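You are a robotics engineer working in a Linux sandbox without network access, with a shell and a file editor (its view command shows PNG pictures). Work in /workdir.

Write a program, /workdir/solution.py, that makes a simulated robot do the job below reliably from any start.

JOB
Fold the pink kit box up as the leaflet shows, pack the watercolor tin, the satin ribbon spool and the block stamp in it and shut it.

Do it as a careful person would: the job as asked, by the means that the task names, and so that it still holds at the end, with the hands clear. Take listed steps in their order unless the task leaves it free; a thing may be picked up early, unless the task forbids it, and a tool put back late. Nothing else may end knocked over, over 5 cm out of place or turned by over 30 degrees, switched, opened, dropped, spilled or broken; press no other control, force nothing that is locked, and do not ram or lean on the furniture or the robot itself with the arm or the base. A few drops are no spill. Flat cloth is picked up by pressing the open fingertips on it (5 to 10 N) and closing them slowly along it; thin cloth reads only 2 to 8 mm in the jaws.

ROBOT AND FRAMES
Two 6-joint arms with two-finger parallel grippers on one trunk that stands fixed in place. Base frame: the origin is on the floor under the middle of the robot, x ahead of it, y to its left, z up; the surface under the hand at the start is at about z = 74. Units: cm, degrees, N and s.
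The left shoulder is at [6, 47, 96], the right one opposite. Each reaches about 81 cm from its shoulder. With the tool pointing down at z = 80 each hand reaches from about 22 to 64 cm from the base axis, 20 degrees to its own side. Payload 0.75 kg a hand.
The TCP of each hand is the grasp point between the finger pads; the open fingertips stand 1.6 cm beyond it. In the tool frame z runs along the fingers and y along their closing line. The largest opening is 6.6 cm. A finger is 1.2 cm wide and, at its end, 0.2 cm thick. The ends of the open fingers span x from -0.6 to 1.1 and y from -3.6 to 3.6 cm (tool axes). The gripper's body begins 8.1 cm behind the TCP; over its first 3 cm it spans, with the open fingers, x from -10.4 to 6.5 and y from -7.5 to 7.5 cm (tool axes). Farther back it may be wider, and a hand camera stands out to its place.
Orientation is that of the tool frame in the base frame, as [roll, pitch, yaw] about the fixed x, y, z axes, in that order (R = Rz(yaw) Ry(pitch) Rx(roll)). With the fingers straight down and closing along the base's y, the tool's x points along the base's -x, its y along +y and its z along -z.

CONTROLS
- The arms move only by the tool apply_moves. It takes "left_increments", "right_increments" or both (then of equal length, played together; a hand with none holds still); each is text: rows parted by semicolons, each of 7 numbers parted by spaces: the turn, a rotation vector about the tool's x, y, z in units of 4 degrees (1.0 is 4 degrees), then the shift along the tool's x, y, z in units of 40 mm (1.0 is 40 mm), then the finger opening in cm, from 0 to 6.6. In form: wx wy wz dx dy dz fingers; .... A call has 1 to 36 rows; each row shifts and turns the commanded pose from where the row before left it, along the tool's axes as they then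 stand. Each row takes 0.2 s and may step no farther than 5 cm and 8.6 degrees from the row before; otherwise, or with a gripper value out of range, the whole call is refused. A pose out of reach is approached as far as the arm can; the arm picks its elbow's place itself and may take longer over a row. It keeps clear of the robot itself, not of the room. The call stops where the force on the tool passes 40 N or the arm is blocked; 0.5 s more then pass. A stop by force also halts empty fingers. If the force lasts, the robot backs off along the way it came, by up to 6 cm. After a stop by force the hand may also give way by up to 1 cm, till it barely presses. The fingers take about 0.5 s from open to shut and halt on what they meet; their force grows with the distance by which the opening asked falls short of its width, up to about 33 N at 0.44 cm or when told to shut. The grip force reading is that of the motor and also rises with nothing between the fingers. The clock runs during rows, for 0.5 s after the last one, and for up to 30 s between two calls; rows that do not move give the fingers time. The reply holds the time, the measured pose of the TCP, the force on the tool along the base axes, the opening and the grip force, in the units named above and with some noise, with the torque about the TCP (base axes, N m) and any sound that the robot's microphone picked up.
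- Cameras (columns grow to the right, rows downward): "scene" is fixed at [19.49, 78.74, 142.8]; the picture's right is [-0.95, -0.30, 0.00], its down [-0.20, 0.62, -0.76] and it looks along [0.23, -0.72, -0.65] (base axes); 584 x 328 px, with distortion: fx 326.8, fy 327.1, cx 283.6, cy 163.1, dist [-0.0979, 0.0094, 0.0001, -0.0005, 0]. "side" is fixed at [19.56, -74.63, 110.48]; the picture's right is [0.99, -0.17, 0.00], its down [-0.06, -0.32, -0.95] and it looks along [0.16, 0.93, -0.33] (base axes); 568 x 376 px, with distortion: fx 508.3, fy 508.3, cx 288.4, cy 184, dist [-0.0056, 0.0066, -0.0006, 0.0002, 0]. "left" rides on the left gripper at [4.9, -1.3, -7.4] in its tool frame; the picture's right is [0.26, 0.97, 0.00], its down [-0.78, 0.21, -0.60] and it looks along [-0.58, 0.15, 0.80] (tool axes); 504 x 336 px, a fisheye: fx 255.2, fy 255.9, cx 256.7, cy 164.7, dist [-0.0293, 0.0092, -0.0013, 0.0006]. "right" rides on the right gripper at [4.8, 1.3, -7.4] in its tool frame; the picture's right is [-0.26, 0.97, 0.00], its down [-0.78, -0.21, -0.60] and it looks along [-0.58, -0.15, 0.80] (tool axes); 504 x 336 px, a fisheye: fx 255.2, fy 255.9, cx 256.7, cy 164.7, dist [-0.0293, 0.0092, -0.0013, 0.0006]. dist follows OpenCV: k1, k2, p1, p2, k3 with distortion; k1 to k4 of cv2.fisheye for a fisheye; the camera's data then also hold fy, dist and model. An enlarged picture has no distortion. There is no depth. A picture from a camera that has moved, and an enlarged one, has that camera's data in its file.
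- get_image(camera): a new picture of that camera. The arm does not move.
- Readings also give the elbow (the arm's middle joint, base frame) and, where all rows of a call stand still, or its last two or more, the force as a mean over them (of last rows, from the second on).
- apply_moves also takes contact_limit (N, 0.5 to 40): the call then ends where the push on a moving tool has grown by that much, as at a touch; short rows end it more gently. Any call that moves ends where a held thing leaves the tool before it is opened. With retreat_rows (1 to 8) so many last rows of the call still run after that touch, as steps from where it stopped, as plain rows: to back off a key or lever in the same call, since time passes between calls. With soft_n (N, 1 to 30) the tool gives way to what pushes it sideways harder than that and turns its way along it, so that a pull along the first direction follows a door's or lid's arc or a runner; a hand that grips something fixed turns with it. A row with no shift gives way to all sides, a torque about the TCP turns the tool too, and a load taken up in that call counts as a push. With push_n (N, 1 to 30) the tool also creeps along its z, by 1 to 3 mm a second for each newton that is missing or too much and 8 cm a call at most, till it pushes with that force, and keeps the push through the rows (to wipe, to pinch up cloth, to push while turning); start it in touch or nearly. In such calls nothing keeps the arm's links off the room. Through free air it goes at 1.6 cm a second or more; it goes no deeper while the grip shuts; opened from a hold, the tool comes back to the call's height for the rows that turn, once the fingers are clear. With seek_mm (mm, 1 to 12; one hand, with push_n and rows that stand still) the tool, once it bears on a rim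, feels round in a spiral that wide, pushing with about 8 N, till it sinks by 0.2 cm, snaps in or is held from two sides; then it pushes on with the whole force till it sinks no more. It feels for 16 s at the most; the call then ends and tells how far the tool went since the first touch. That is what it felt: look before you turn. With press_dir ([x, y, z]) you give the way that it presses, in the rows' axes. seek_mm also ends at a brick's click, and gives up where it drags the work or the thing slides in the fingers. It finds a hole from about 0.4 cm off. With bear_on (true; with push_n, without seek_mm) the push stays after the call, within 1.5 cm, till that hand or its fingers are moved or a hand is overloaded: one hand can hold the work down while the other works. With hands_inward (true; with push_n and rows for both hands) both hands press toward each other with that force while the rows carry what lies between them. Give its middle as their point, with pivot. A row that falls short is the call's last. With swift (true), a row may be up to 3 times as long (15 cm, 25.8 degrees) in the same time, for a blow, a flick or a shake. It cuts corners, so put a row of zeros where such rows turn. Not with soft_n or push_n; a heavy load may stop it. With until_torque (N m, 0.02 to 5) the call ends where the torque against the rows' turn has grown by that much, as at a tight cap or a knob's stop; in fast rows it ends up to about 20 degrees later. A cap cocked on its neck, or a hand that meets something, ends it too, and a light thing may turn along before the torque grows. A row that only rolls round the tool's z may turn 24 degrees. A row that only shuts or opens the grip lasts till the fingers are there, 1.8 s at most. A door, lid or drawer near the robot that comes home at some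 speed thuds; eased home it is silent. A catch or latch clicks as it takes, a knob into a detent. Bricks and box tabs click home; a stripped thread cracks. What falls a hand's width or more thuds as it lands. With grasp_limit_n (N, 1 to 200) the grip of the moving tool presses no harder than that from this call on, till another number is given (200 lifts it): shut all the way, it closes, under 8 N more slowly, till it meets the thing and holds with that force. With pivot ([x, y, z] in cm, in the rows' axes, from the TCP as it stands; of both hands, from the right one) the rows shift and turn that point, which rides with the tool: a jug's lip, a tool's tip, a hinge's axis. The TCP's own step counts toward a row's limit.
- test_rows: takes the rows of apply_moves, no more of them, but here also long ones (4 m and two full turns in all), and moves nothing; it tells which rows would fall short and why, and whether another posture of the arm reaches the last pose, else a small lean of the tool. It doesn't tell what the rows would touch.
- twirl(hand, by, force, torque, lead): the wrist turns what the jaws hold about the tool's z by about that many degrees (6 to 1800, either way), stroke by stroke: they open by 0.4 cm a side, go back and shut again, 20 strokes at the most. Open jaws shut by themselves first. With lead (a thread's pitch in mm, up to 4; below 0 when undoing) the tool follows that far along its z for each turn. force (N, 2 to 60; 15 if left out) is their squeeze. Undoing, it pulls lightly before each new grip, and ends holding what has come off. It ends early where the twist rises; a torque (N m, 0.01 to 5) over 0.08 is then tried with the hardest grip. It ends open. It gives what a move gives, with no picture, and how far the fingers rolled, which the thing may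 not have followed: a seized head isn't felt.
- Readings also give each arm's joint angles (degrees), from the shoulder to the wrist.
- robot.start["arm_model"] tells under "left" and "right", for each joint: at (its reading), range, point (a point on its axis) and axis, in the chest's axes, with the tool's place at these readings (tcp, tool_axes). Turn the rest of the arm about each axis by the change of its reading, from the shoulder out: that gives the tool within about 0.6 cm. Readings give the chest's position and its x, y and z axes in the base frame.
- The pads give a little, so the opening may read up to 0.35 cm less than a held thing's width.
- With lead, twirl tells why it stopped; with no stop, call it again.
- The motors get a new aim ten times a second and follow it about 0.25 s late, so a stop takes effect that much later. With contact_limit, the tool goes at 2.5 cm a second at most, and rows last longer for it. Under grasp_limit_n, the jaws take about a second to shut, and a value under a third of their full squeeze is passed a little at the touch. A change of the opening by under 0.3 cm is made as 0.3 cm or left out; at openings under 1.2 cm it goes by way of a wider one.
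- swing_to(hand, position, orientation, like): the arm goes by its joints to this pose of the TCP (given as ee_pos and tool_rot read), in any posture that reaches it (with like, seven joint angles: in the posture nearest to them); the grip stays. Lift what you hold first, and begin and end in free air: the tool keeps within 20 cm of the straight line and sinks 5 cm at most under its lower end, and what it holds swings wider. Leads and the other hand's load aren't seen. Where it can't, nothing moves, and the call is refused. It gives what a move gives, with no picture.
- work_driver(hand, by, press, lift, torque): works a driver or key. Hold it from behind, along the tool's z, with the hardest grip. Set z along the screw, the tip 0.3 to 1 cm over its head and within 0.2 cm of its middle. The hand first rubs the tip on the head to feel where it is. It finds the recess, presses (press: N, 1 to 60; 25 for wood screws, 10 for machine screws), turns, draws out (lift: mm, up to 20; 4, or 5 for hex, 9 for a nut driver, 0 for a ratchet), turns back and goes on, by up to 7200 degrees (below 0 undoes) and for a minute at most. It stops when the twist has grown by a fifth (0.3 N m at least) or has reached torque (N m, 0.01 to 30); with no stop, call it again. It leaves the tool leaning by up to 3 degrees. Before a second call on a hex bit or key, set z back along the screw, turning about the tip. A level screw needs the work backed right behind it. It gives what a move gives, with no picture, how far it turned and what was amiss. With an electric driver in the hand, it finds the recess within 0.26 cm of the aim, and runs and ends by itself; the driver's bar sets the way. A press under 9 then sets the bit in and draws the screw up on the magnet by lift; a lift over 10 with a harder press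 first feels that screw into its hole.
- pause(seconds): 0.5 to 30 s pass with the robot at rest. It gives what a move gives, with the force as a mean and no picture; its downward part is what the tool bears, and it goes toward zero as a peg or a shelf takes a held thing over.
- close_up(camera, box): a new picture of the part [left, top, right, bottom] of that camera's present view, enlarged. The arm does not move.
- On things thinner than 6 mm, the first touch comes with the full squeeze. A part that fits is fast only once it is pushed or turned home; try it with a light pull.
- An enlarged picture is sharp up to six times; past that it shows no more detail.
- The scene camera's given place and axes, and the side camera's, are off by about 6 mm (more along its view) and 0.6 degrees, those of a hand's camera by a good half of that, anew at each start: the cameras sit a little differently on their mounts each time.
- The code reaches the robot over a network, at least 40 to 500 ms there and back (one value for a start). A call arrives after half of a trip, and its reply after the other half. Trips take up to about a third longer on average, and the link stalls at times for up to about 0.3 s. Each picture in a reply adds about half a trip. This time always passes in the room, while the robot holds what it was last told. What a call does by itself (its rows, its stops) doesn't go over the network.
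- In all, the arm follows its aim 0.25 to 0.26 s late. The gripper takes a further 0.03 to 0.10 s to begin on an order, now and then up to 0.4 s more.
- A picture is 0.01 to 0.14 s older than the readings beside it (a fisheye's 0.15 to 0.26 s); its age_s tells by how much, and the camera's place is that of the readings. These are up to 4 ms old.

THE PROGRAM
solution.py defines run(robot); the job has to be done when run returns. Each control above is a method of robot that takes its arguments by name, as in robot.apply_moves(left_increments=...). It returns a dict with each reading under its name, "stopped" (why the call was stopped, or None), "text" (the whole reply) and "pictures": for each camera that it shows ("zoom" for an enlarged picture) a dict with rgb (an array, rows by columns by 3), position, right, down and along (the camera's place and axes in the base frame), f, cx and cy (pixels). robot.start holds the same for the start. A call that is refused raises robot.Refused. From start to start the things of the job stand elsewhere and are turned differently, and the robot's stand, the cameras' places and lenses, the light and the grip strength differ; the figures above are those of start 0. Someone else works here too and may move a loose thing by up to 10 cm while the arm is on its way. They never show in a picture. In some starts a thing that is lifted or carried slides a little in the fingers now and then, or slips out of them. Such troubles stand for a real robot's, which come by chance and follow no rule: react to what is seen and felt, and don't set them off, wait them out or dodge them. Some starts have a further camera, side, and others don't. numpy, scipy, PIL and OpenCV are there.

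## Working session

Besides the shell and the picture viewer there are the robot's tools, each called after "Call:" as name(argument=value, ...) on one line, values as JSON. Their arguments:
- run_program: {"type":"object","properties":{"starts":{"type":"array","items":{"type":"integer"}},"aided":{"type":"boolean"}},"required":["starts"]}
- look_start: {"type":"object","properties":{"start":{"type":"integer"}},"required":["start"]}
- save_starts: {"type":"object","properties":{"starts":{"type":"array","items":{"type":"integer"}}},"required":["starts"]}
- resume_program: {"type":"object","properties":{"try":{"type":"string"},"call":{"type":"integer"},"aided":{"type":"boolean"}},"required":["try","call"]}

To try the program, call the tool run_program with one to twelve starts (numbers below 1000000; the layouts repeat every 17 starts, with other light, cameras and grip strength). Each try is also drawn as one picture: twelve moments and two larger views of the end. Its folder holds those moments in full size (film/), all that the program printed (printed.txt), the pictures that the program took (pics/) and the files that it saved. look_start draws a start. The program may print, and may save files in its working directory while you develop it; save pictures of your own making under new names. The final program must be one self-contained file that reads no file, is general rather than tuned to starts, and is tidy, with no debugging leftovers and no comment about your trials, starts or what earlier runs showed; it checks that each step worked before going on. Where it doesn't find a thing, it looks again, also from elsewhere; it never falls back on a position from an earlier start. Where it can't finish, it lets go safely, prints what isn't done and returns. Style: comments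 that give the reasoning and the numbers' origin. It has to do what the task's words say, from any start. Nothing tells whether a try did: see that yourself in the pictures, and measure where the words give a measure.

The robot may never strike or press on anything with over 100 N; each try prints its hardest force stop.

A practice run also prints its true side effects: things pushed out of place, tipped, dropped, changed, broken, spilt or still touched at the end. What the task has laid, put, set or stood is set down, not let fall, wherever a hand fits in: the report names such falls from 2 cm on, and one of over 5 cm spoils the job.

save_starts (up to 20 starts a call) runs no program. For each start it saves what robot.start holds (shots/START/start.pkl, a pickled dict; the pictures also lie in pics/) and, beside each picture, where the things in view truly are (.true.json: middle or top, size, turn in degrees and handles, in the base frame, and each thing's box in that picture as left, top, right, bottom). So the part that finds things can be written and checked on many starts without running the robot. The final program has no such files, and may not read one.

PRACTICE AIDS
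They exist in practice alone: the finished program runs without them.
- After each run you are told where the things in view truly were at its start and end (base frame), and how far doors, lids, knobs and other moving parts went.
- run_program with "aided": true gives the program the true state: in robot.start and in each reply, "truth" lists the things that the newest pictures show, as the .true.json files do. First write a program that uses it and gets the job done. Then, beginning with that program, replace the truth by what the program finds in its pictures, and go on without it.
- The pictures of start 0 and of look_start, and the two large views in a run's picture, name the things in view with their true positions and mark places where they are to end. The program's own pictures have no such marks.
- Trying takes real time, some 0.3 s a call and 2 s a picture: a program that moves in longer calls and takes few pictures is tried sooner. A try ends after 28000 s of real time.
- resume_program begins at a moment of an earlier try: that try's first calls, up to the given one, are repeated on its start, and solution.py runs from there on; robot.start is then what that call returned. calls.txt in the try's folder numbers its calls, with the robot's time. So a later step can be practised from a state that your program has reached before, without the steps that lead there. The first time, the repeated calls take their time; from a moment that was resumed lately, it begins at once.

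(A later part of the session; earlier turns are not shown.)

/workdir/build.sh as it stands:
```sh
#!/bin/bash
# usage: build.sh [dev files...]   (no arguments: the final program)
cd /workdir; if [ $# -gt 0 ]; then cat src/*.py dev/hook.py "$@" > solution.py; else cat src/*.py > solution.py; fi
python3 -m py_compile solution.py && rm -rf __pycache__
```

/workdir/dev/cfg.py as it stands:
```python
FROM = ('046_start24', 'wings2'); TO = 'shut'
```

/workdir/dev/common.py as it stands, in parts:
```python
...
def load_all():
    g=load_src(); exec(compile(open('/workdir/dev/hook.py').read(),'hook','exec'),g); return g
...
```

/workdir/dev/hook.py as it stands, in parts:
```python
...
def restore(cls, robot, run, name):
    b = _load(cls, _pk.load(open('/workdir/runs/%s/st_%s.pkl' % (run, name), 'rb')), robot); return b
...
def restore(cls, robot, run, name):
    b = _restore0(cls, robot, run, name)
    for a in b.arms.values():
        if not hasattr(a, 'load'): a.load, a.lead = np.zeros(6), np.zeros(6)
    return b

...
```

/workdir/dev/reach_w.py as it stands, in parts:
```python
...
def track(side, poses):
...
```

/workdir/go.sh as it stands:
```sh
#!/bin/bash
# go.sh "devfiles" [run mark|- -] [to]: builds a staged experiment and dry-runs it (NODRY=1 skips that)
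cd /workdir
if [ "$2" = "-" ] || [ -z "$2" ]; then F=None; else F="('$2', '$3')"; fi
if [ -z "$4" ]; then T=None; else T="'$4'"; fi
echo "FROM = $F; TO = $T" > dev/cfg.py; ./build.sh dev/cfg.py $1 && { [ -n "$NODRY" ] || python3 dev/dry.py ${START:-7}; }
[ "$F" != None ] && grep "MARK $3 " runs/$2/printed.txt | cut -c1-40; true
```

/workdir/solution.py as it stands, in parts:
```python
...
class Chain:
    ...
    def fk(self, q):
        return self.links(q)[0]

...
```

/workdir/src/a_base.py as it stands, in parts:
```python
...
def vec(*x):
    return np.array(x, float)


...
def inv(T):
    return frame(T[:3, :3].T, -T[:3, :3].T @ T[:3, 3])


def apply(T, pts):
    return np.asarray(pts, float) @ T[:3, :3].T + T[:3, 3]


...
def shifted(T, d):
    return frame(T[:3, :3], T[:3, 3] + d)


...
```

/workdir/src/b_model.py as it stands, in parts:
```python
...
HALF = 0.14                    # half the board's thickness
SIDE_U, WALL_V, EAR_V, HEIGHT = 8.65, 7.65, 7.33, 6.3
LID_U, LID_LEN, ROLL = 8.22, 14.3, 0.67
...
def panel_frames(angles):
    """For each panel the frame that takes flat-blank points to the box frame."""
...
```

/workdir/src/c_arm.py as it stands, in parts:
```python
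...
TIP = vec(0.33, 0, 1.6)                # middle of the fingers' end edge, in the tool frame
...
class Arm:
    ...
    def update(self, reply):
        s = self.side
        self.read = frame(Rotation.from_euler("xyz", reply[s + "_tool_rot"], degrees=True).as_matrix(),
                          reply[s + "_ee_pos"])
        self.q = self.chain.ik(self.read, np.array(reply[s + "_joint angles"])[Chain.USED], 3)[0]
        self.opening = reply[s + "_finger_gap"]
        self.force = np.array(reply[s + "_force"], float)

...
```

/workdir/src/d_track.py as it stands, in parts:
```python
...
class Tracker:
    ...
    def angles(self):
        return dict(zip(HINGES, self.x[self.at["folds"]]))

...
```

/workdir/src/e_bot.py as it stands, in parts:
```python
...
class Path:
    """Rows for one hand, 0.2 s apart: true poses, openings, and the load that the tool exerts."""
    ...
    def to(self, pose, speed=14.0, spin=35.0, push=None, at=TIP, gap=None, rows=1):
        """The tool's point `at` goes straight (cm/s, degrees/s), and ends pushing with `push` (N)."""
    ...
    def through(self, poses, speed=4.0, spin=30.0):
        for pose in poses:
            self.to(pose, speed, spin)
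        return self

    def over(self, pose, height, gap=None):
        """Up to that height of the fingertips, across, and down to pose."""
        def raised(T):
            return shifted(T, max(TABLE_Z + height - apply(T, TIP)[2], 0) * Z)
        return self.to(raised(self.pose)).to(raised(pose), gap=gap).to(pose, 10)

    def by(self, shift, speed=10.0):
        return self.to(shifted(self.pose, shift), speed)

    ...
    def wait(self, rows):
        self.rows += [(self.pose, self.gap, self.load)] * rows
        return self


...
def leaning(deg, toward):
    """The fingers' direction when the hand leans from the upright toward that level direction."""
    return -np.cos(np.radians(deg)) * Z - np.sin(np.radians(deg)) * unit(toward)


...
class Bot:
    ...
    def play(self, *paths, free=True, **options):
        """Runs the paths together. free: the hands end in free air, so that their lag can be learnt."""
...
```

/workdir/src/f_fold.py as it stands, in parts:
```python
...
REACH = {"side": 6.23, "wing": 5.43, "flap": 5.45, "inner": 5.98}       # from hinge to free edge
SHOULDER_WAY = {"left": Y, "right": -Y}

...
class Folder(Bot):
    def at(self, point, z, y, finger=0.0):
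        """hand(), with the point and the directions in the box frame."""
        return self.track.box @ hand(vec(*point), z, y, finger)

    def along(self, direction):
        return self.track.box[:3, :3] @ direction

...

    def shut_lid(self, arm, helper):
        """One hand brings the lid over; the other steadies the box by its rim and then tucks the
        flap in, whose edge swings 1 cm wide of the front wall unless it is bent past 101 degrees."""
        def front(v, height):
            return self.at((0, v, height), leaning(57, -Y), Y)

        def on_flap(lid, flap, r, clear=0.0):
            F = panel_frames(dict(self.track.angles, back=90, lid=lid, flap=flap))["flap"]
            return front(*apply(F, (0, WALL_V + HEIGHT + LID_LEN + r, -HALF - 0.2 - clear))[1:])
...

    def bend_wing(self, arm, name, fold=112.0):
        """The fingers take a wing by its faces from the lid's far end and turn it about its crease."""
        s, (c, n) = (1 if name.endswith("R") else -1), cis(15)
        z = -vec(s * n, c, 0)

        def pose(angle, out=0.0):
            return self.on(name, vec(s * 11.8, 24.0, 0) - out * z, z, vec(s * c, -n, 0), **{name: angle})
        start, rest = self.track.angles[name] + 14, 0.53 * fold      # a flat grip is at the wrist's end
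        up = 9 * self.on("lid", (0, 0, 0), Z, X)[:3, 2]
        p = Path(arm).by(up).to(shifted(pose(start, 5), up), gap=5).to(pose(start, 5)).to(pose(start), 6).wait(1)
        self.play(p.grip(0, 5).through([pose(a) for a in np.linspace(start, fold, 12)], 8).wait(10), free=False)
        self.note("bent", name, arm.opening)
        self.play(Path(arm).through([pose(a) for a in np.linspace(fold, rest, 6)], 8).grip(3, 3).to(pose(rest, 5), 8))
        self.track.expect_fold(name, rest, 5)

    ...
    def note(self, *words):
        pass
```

View /workdir/pics/m.png

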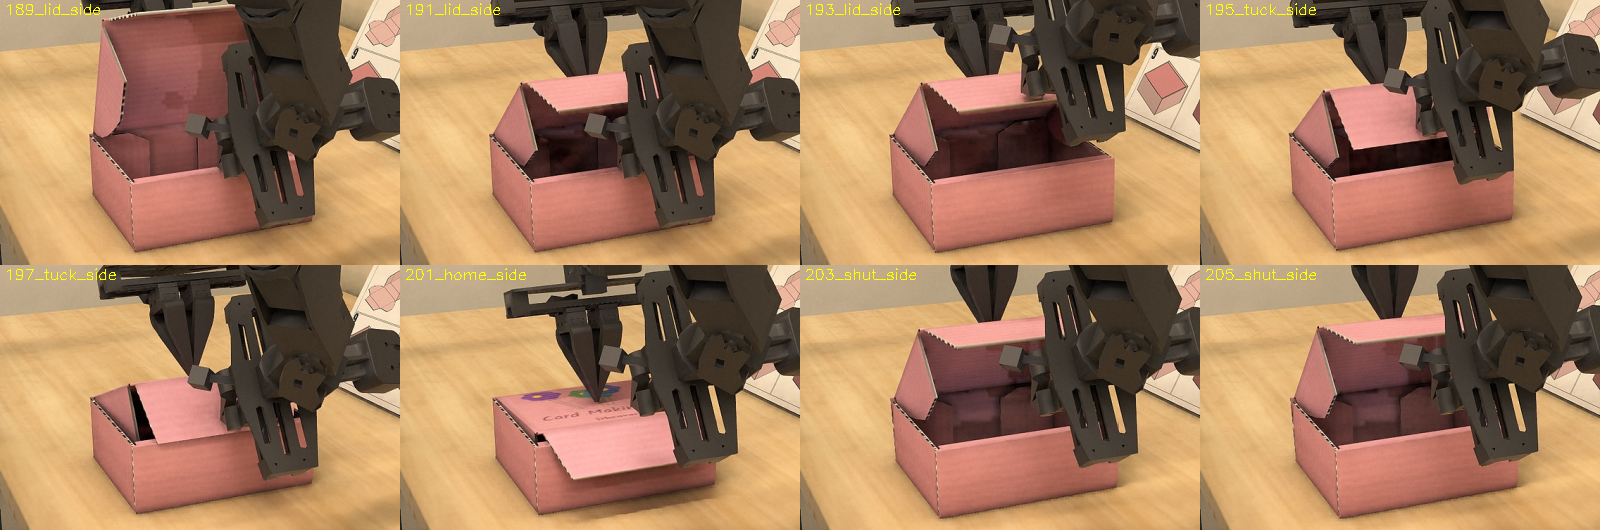

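```bash
cd /workdir
python3 - <<'E'
s=open('src/f_fold.py').read()
old=s[s.index("    def shut_lid"):s.index("    def bend_wing")]
new='''    def fork(self, back, lid, r, clear=0.0):
        """The upper fingertip on the lid, r from its hinge, and the lower one behind the back wall."""
        F = panel_frames(dict(self.track.angles, back=back, lid=lid))["lid"]
        tip = apply(F, (0, WALL_V + HEIGHT + r, -HALF - clear))
        lean = min(np.degrees(np.arccos(np.clip((WALL_V + HALF - tip[1]) / FORK, 0, 1))), 62)
        return self.at(tip, leaning(lean, Y), Y, -FORK / 2)

    def shut_lid(self, arm, helper):
        """One hand brings the lid over and backs the box; the other steadies it by the rim and then
        tucks the flap in, whose edge swings 1 cm wide of the front wall unless bent past 101 degrees."""
        def front(v, height):
            return self.at((0, v, height), leaning(57, -Y), Y)

        def on_flap(lid, flap, r, clear=0.0):
            F = panel_frames(dict(self.track.angles, back=90, lid=lid, flap=flap))["flap"]
            return front(*apply(F, (0, WALL_V + HEIGHT + LID_LEN + r, -HALF - clear))[1:])

        def closing(lid):
            return self.fork(90, lid, np.interp(lid, (58, 90), (5.3, 5.7)), -0.15)
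        back, bent = self.track.angles["back"], self.track.angles["flap"]
        rim = front(-7.1, HEIGHT + 0.3)
        self.play(Path(arm).to(self.fork(back - 8, 0, 20), gap=FORK).to(self.fork(back - 8, 0, 12.8), 8),
                  Path(helper).over(shifted(rim, Z), 10, gap=0).wait(1))
        self.play(Path(helper).to(rim, 2).to(rim, push=-7 * Z, rows=3), free=False)
        p = Path(arm).through([self.fork(a, 0, np.interp(a, (62, 90), (12.8, 5.3))) for a in np.linspace(back, 90, 14)], 8)
        self.play(p.through([closing(a) for a in np.linspace(0, 58, 13)], 4), free=False)
        self.note("lid", "lid")
        p = Path(helper).to(rim, rows=2).to(front(-12, 8)).to(front(-12, 14.5)).to(on_flap(58, bent, 3.6, 1.2))
        self.play(p.through([on_flap(58, a, 3.6) for a in np.linspace(bent, 108, 9)], 4), free=False)
        self.note("tuck", "lid")
        p, q = Path(arm), Path(helper)
        for a in np.linspace(58, 78, 11):
            p.to(closing(a), 100, 100, rows=2)
            q.to(on_flap(a, 108, np.interp(a, (71, 78), (3.6, 1.9))), 100, 100, rows=2)
        self.play(p, q, free=False)
        self.note("tuck", "lid")
        self.play(Path(helper).to(front(-11, 10), 6))
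        self.note("tuck", "lid")
        self.play(Path(arm).through([closing(a) for a in np.linspace(78, 92, 6)], 3).wait(35), free=False)
        self.note("home", "lid")
        self.play(Path(arm).by(self.along(vec(0, 0.5, 1)), 1).by(8 * Z))

'''
s=s.replace(old,new)
s=s.replace('SHOULDER_WAY = {','FORK = 6.0\nSHOULDER_WAY = {')
open('src/f_fold.py','w').write(s)
E
./go.sh dev/y1.py 047_start24 lift shut
```

```text
  !! shut:1285/shut_lid:1066 box 0.0 wingR left row 22/30 q [ 24.  35. 109.  92.  56. -48.]
dry ok: 8 moves, 37 s
MARK lift call 184 t=503.4 box [41.1, 4.
```

```bash
cd /workdir && python3 - <<'E'
import sys; sys.path.insert(0,'dev'); from common import *
g=load_all(); b=g['restore'](g['Folder'],None,'047_start24','lift'); print({k:round(v) for k,v in b.track.angles.items()}); print(g['TRUTH']['back'], g['TRUTH']['lid'])
E
cat dev/body.py
```

```text
{'sideL': 90, 'frontearL': 90, 'backearL': 88, 'sideR': 90, 'frontearR': 90, 'backearR': 87, 'front': 90, 'rim': 82, 'inner': 98, 'back': 36, 'lid': 0, 'wingL': 98, 'wingR': 102, 'flap': 49}
{'name': 'pink kit box back wall', 'centre': [41.2, 12.4, 77.3], 'moves': 'turns', 'axis': [1.0, -0.01, 0.0], 'pivot': [41.2, 12.2, 74.2], 'now': 86.6, 'shut_open': [90.0, 0.0], 'old': True} {'name': 'pink kit box lid', 'centre': [41.2, 22.8, 82.5], 'moves': 'turns', 'axis': [1.0, -0.01, 0.0], 'pivot': [41.2, 17.2, 78.1], 'now': 0.2, 'shut_open': [90.0, 0.0]}
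"""Point model of a hand and arm for offline clearance checks."""
import numpy as np
def grid(lo, hi, step=1.0):
    ax = [np.linspace(a, b, max(2, int((b - a) / step) + 1)) for a, b in zip(lo, hi)]
    P = np.stack(np.meshgrid(*ax), -1).reshape(-1, 3)
    return P[((P == lo) | (P == hi)).any(1)]
BODY = np.vstack([grid((-3.3, -7.5, -11), (3.3, 7.5, -8.1)), grid((-10.4, -2.3, -12.5), (-3, 2.3, -8.1)), grid((3, -2.6, -9), (6.5, 2.6, -6.2)), grid((-3.2, -3.2, -23), (3.2, 3.2, -11), 1.5)])
def fingers(gap):
    out = []
    for s in (-1, 1):
        for d in np.linspace(0, 9.7, 12):
            e = min(d, 5.5)
            out += [(x, s * (gap / 2 + t), 1.6 - d) for x in (-0.15 - 0.36 * e, 0.33, 0.81 + 0.21 * e) for t in (0, 0.2 + 0.4 * e)]
    return np.array(out)
```

```bash
cd /workdir && python3 - <<'E'
import sys; sys.path.insert(0,'dev'); from common import *
g=load_all(); globals().update({k:v for k,v in g.items() if not k.startswith('__')})
b=restore(Folder,None,'047_start24','lift')
p=Path(b.left).to(b.fork(28,0,20),gap=FORK); n=len(p.rows); p.to(b.fork(28,0,12.8),8)
for i in (0,n//2,n-1,n+2,len(p.rows)-1):
    T=inv(b.track.box)@p.rows[i][0]; print(i,apply(T,TIP),T[:3,2],T[:3,0])
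E
```

```text
0 [ 0.01 29.41 10.15] [-0.   -0.82 -0.57] [-0.12  0.57 -0.81]
6 [ 0.01 30.88  9.86] [-0.   -0.85 -0.52] [-0.75  0.35 -0.57]
12 [-0.   32.35  9.57] [-0.   -0.88 -0.47] [-1. -0.  0.]
15 [-0.   28.53  7.55] [-0.   -0.88 -0.47] [-1. -0.  0.]
17 [-0.   25.99  6.19] [-0.   -0.88 -0.47] [-1. -0.  0.]
```

```bash
cd /workdir && python3 - <<'E'
import sys; sys.path.insert(0,'dev'); from common import *
g=load_all(); globals().update({k:v for k,v in g.items() if not k.startswith('__')})
b=restore(Folder,None,'047_start24','lift')
print(apply(inv(b.track.box)@b.left.chain.fk([24,35,109,92,56,-48]),TIP))
E
grep -n "" solution.py | sed -n '1066p'
```

```text
[0.51 6.82 9.37]
1066:        self.play(p.through([closing(a) for a in np.linspace(0, 58, 13)], 4), free=False)
```

Call:
resume_program(try="047_start24", call=184, aided=true)

```text
start 24: the program ran to its end; ended at 555 s after 18 calls; force stops 0; side effects: kit box lid is still touched; picture: runs/048_start24/film.png
truly, at the start (base frame, cm): pink kit box middle [41.5, 5.9, 74.1], turned 18.0 degrees; watercolor tin middle [62.1, -23.8, 74.8], turned 171.0 degrees; pink kit box inside top [41.4, 6.0, 74.3], turned 18.0 degrees; satin ribbon spool middle [41.2, -23.2, 74.8], turned 92.0 degrees; block stamp middle [38.3, -32.3, 74.8], turned -90.0 degrees; pink kit box left side middle [30.2, 2.2, 74.1], turned to -0.0 degrees (shut 90.0, open 0.0); pink kit box left front ear middle [33.4, -7.6, 74.1], turned to -0.0 degrees (shut 90.0, open 0.0); pink kit box front wall middle [44.8, -4.4, 74.1], turned to -0.0 degrees (shut 90.0, open 0.0); pink kit box left back ear middle [27.1, 12.0, 74.1], turned to 0.0 degrees (shut 90.0, open 0.0); pink kit box wall top middle [45.9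, -7.8, 74.1], turned to -0.0 degrees (shut 90.0, open 0.0); pink kit box back wall middle [38.1, 16.2, 74.1], turned to -0.0 degrees (shut 90.0, open 0.0); pink kit box inner wall middle [47.0, -11.0, 74.1], turned to -0.0 degrees (shut 90.0, open 0.0); pink kit box right side middle [52.7, 9.5, 74.1], turned to -0.0 degrees (shut 90.0, open 0.0); pink kit box right front ear middle [55.9, -0.3, 74.1], turned to -0.0 degrees (shut 90.0, open 0.0); pink kit box right back ear middle [49.5, 19.3, 74.1], turned to 0.0 degrees (shut 90.0, open 0.0); pink kit box left lid wing middle [24.8, 23.0, 74.1], turned to 0.0 degrees (shut 90.0, open 0.0)
truly, at the end (base frame, cm): pink kit box middle [40.9, 0.7, 74.2], turned 0.0 degrees; watercolor tin middle [62.1, -23.8, 74.8], turned 171.0 degrees; pink kit box inside top [40.9, 0.9, 74.3], turned 0.0 degrees; satin ribbon spool middle [41.2, -23.2, 74.8], turned 92.0 degrees; block stamp middle [38.3, -32.3, 74.8], turned -90.0 degrees; pink kit box lid middle [40.9, 8.4, 86.3], turned to 52.2 degrees (shut 90.0, open 0.0); pink kit box wall top middle [40.9, -6.7, 80.5], turned to 82.1 degrees (shut 90.0, open 0.0); pink kit box lid flap middle [40.9, 4.6, 95.3], turned to -5.1 degrees (shut 90.0, open 0.0); pink kit box front wall middle [40.9, -7.0, 77.3], turned to 89.6 degrees (shut 90.0, open 0.0); pink kit box inner wall middle [40.9, -6.3, 77.4], turned to 97.2 degrees (shut 90.0, open 0.0); pink kit box right lid wing middle [48.7, 6.1, 85.6], turned to 101.4 degrees (shut 90.0, open 0.0); pink kit box left front ear middle [35.2, -6.6, 77.3], turned to 89.6 degrees (shut 90.0, open 0.0); pink kit box left lid wing middle [33.1, 6.1, 85.6], turned to 98.3 degrees (shut 90.0, open 0.0); pink kit box back wall middle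 [40.9, 9.8, 76.9], turned to 61.9 degrees (shut 90.0, open 0.0); pink kit box right back ear middle [46.6, 8.1, 77.3], turned to 88.1 degrees (shut 90.0, open 0.0); pink kit box right side middle [49.6, 0.7, 77.3], turned to 90.2 degrees (shut 90.0, open 0.0)
truly, parts that move: pink kit box left side turns from 90 (shut) to 0 (open) degrees: -0 at the start, -0 to 90.4 on the way, 90.4 at the end; pink kit box left front ear turns from 90 (shut) to 0 (open) degrees: -0 at the start, -0 to 89.6 on the way, 89.6 at the end; pink kit box front wall turns from 90 (shut) to 0 (open) degrees: -0 at the start, -0 to 90 on the way, 89.6 at the end; pink kit box left back ear turns from 90 (shut) to 0 (open) degrees: 0 at the start, 0 to 90.1 on the way, 88.2 at the end; pink kit box wall top turns from 90 (shut) to 0 (open) degrees: -0 at the start, -0 to 82.4 on the way, 82.1 at the end; pink kit box back wall turns from 90 (shut) to 0 (open) degrees: -0 at the start, -0 to 90.4 on the way, 61.9 at the end; pink kit box inner wall turns from 90 (shut) to 0 (open) degrees: -0 at the start, -0 to 98 on the way, 97.2 at the end; pink kit box right side turns from 90 (shut) to 0 (open) degrees: -0 at the start, -0 to 90.2 on the way, 90.2 at the end
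   lid lid box [41.1, 4.6, 74.2] 0.0 tilt 0 sideL=90.4? frontearL=89.6 backearL=90.1 sideR=90.2? frontearR=89.6? backearR=90.1 front=90.0 rim=82.1 inner=97.2 back=90.4 lid=52.4 wingL=98.3 wingR=101.5 flap=48.7
   tuck lid box [40.9, 3.2, 74.1] 0.0 tilt 0 lid=42.6 flap=54.8
   tuck lid box [41.0, 2.4, 74.1] 0.0 tilt 0 lid=58.1 flap=25.7
   tuck lid box [41.0, 2.4, 74.1] 0.0 tilt 0 lid=61.5 flap=29.5
   home lid box [41.3, 2.3, 74.1] 0.0 tilt 0 lid=79.0 flap=-31.3
   shut lid box [40.9, 0.7, 74.2] 0.0 tilt 0 backearL=88.2 backearR=88.1 back=62.2 lid=52.2 flap=-5.1
   shut lid box [40.9, 0.7, 74.2] 0.0 tilt 0 
MARK shut call 202 t=554.1 box [40.9, 0.7, 74.2] 0.0 tilt 0
```

```bash
cd /workdir && wc -l src/*.py dev/*.py
```

```text
   207 src/a_base.py
   109 src/b_model.py
   133 src/c_arm.py
   171 src/d_track.py
   150 src/e_bot.py
   345 src/f_fold.py
    22 dev/an_cal.py
    34 dev/an_cal2.py
    27 dev/an_cal3.py
     9 dev/an_k.py
    14 dev/body.py
     1 dev/cfg.py
    27 dev/common.py
    54 dev/dry.py
    14 dev/fing0.py
    61 dev/fing1.py
    52 dev/fit0.py
    16 dev/geo0.py
    38 dev/holdopt.py
    92 dev/hook.py
    15 dev/mont.py
    17 dev/plan_view.py
    30 dev/reach_w.py
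    31 dev/reach_w2.py
    30 dev/reach_w3.py
    14 dev/rect0.py
    31 dev/x1.py
    28 dev/x2.py
    18 dev/x3.py
    28 dev/x4.py
    48 dev/x5.py
    28 dev/x6.py
    51 dev/x_cal.py
    82 dev/y1.py
    38 dev/y2.py
    28 dev/y2_roll.py
  2093 total
```

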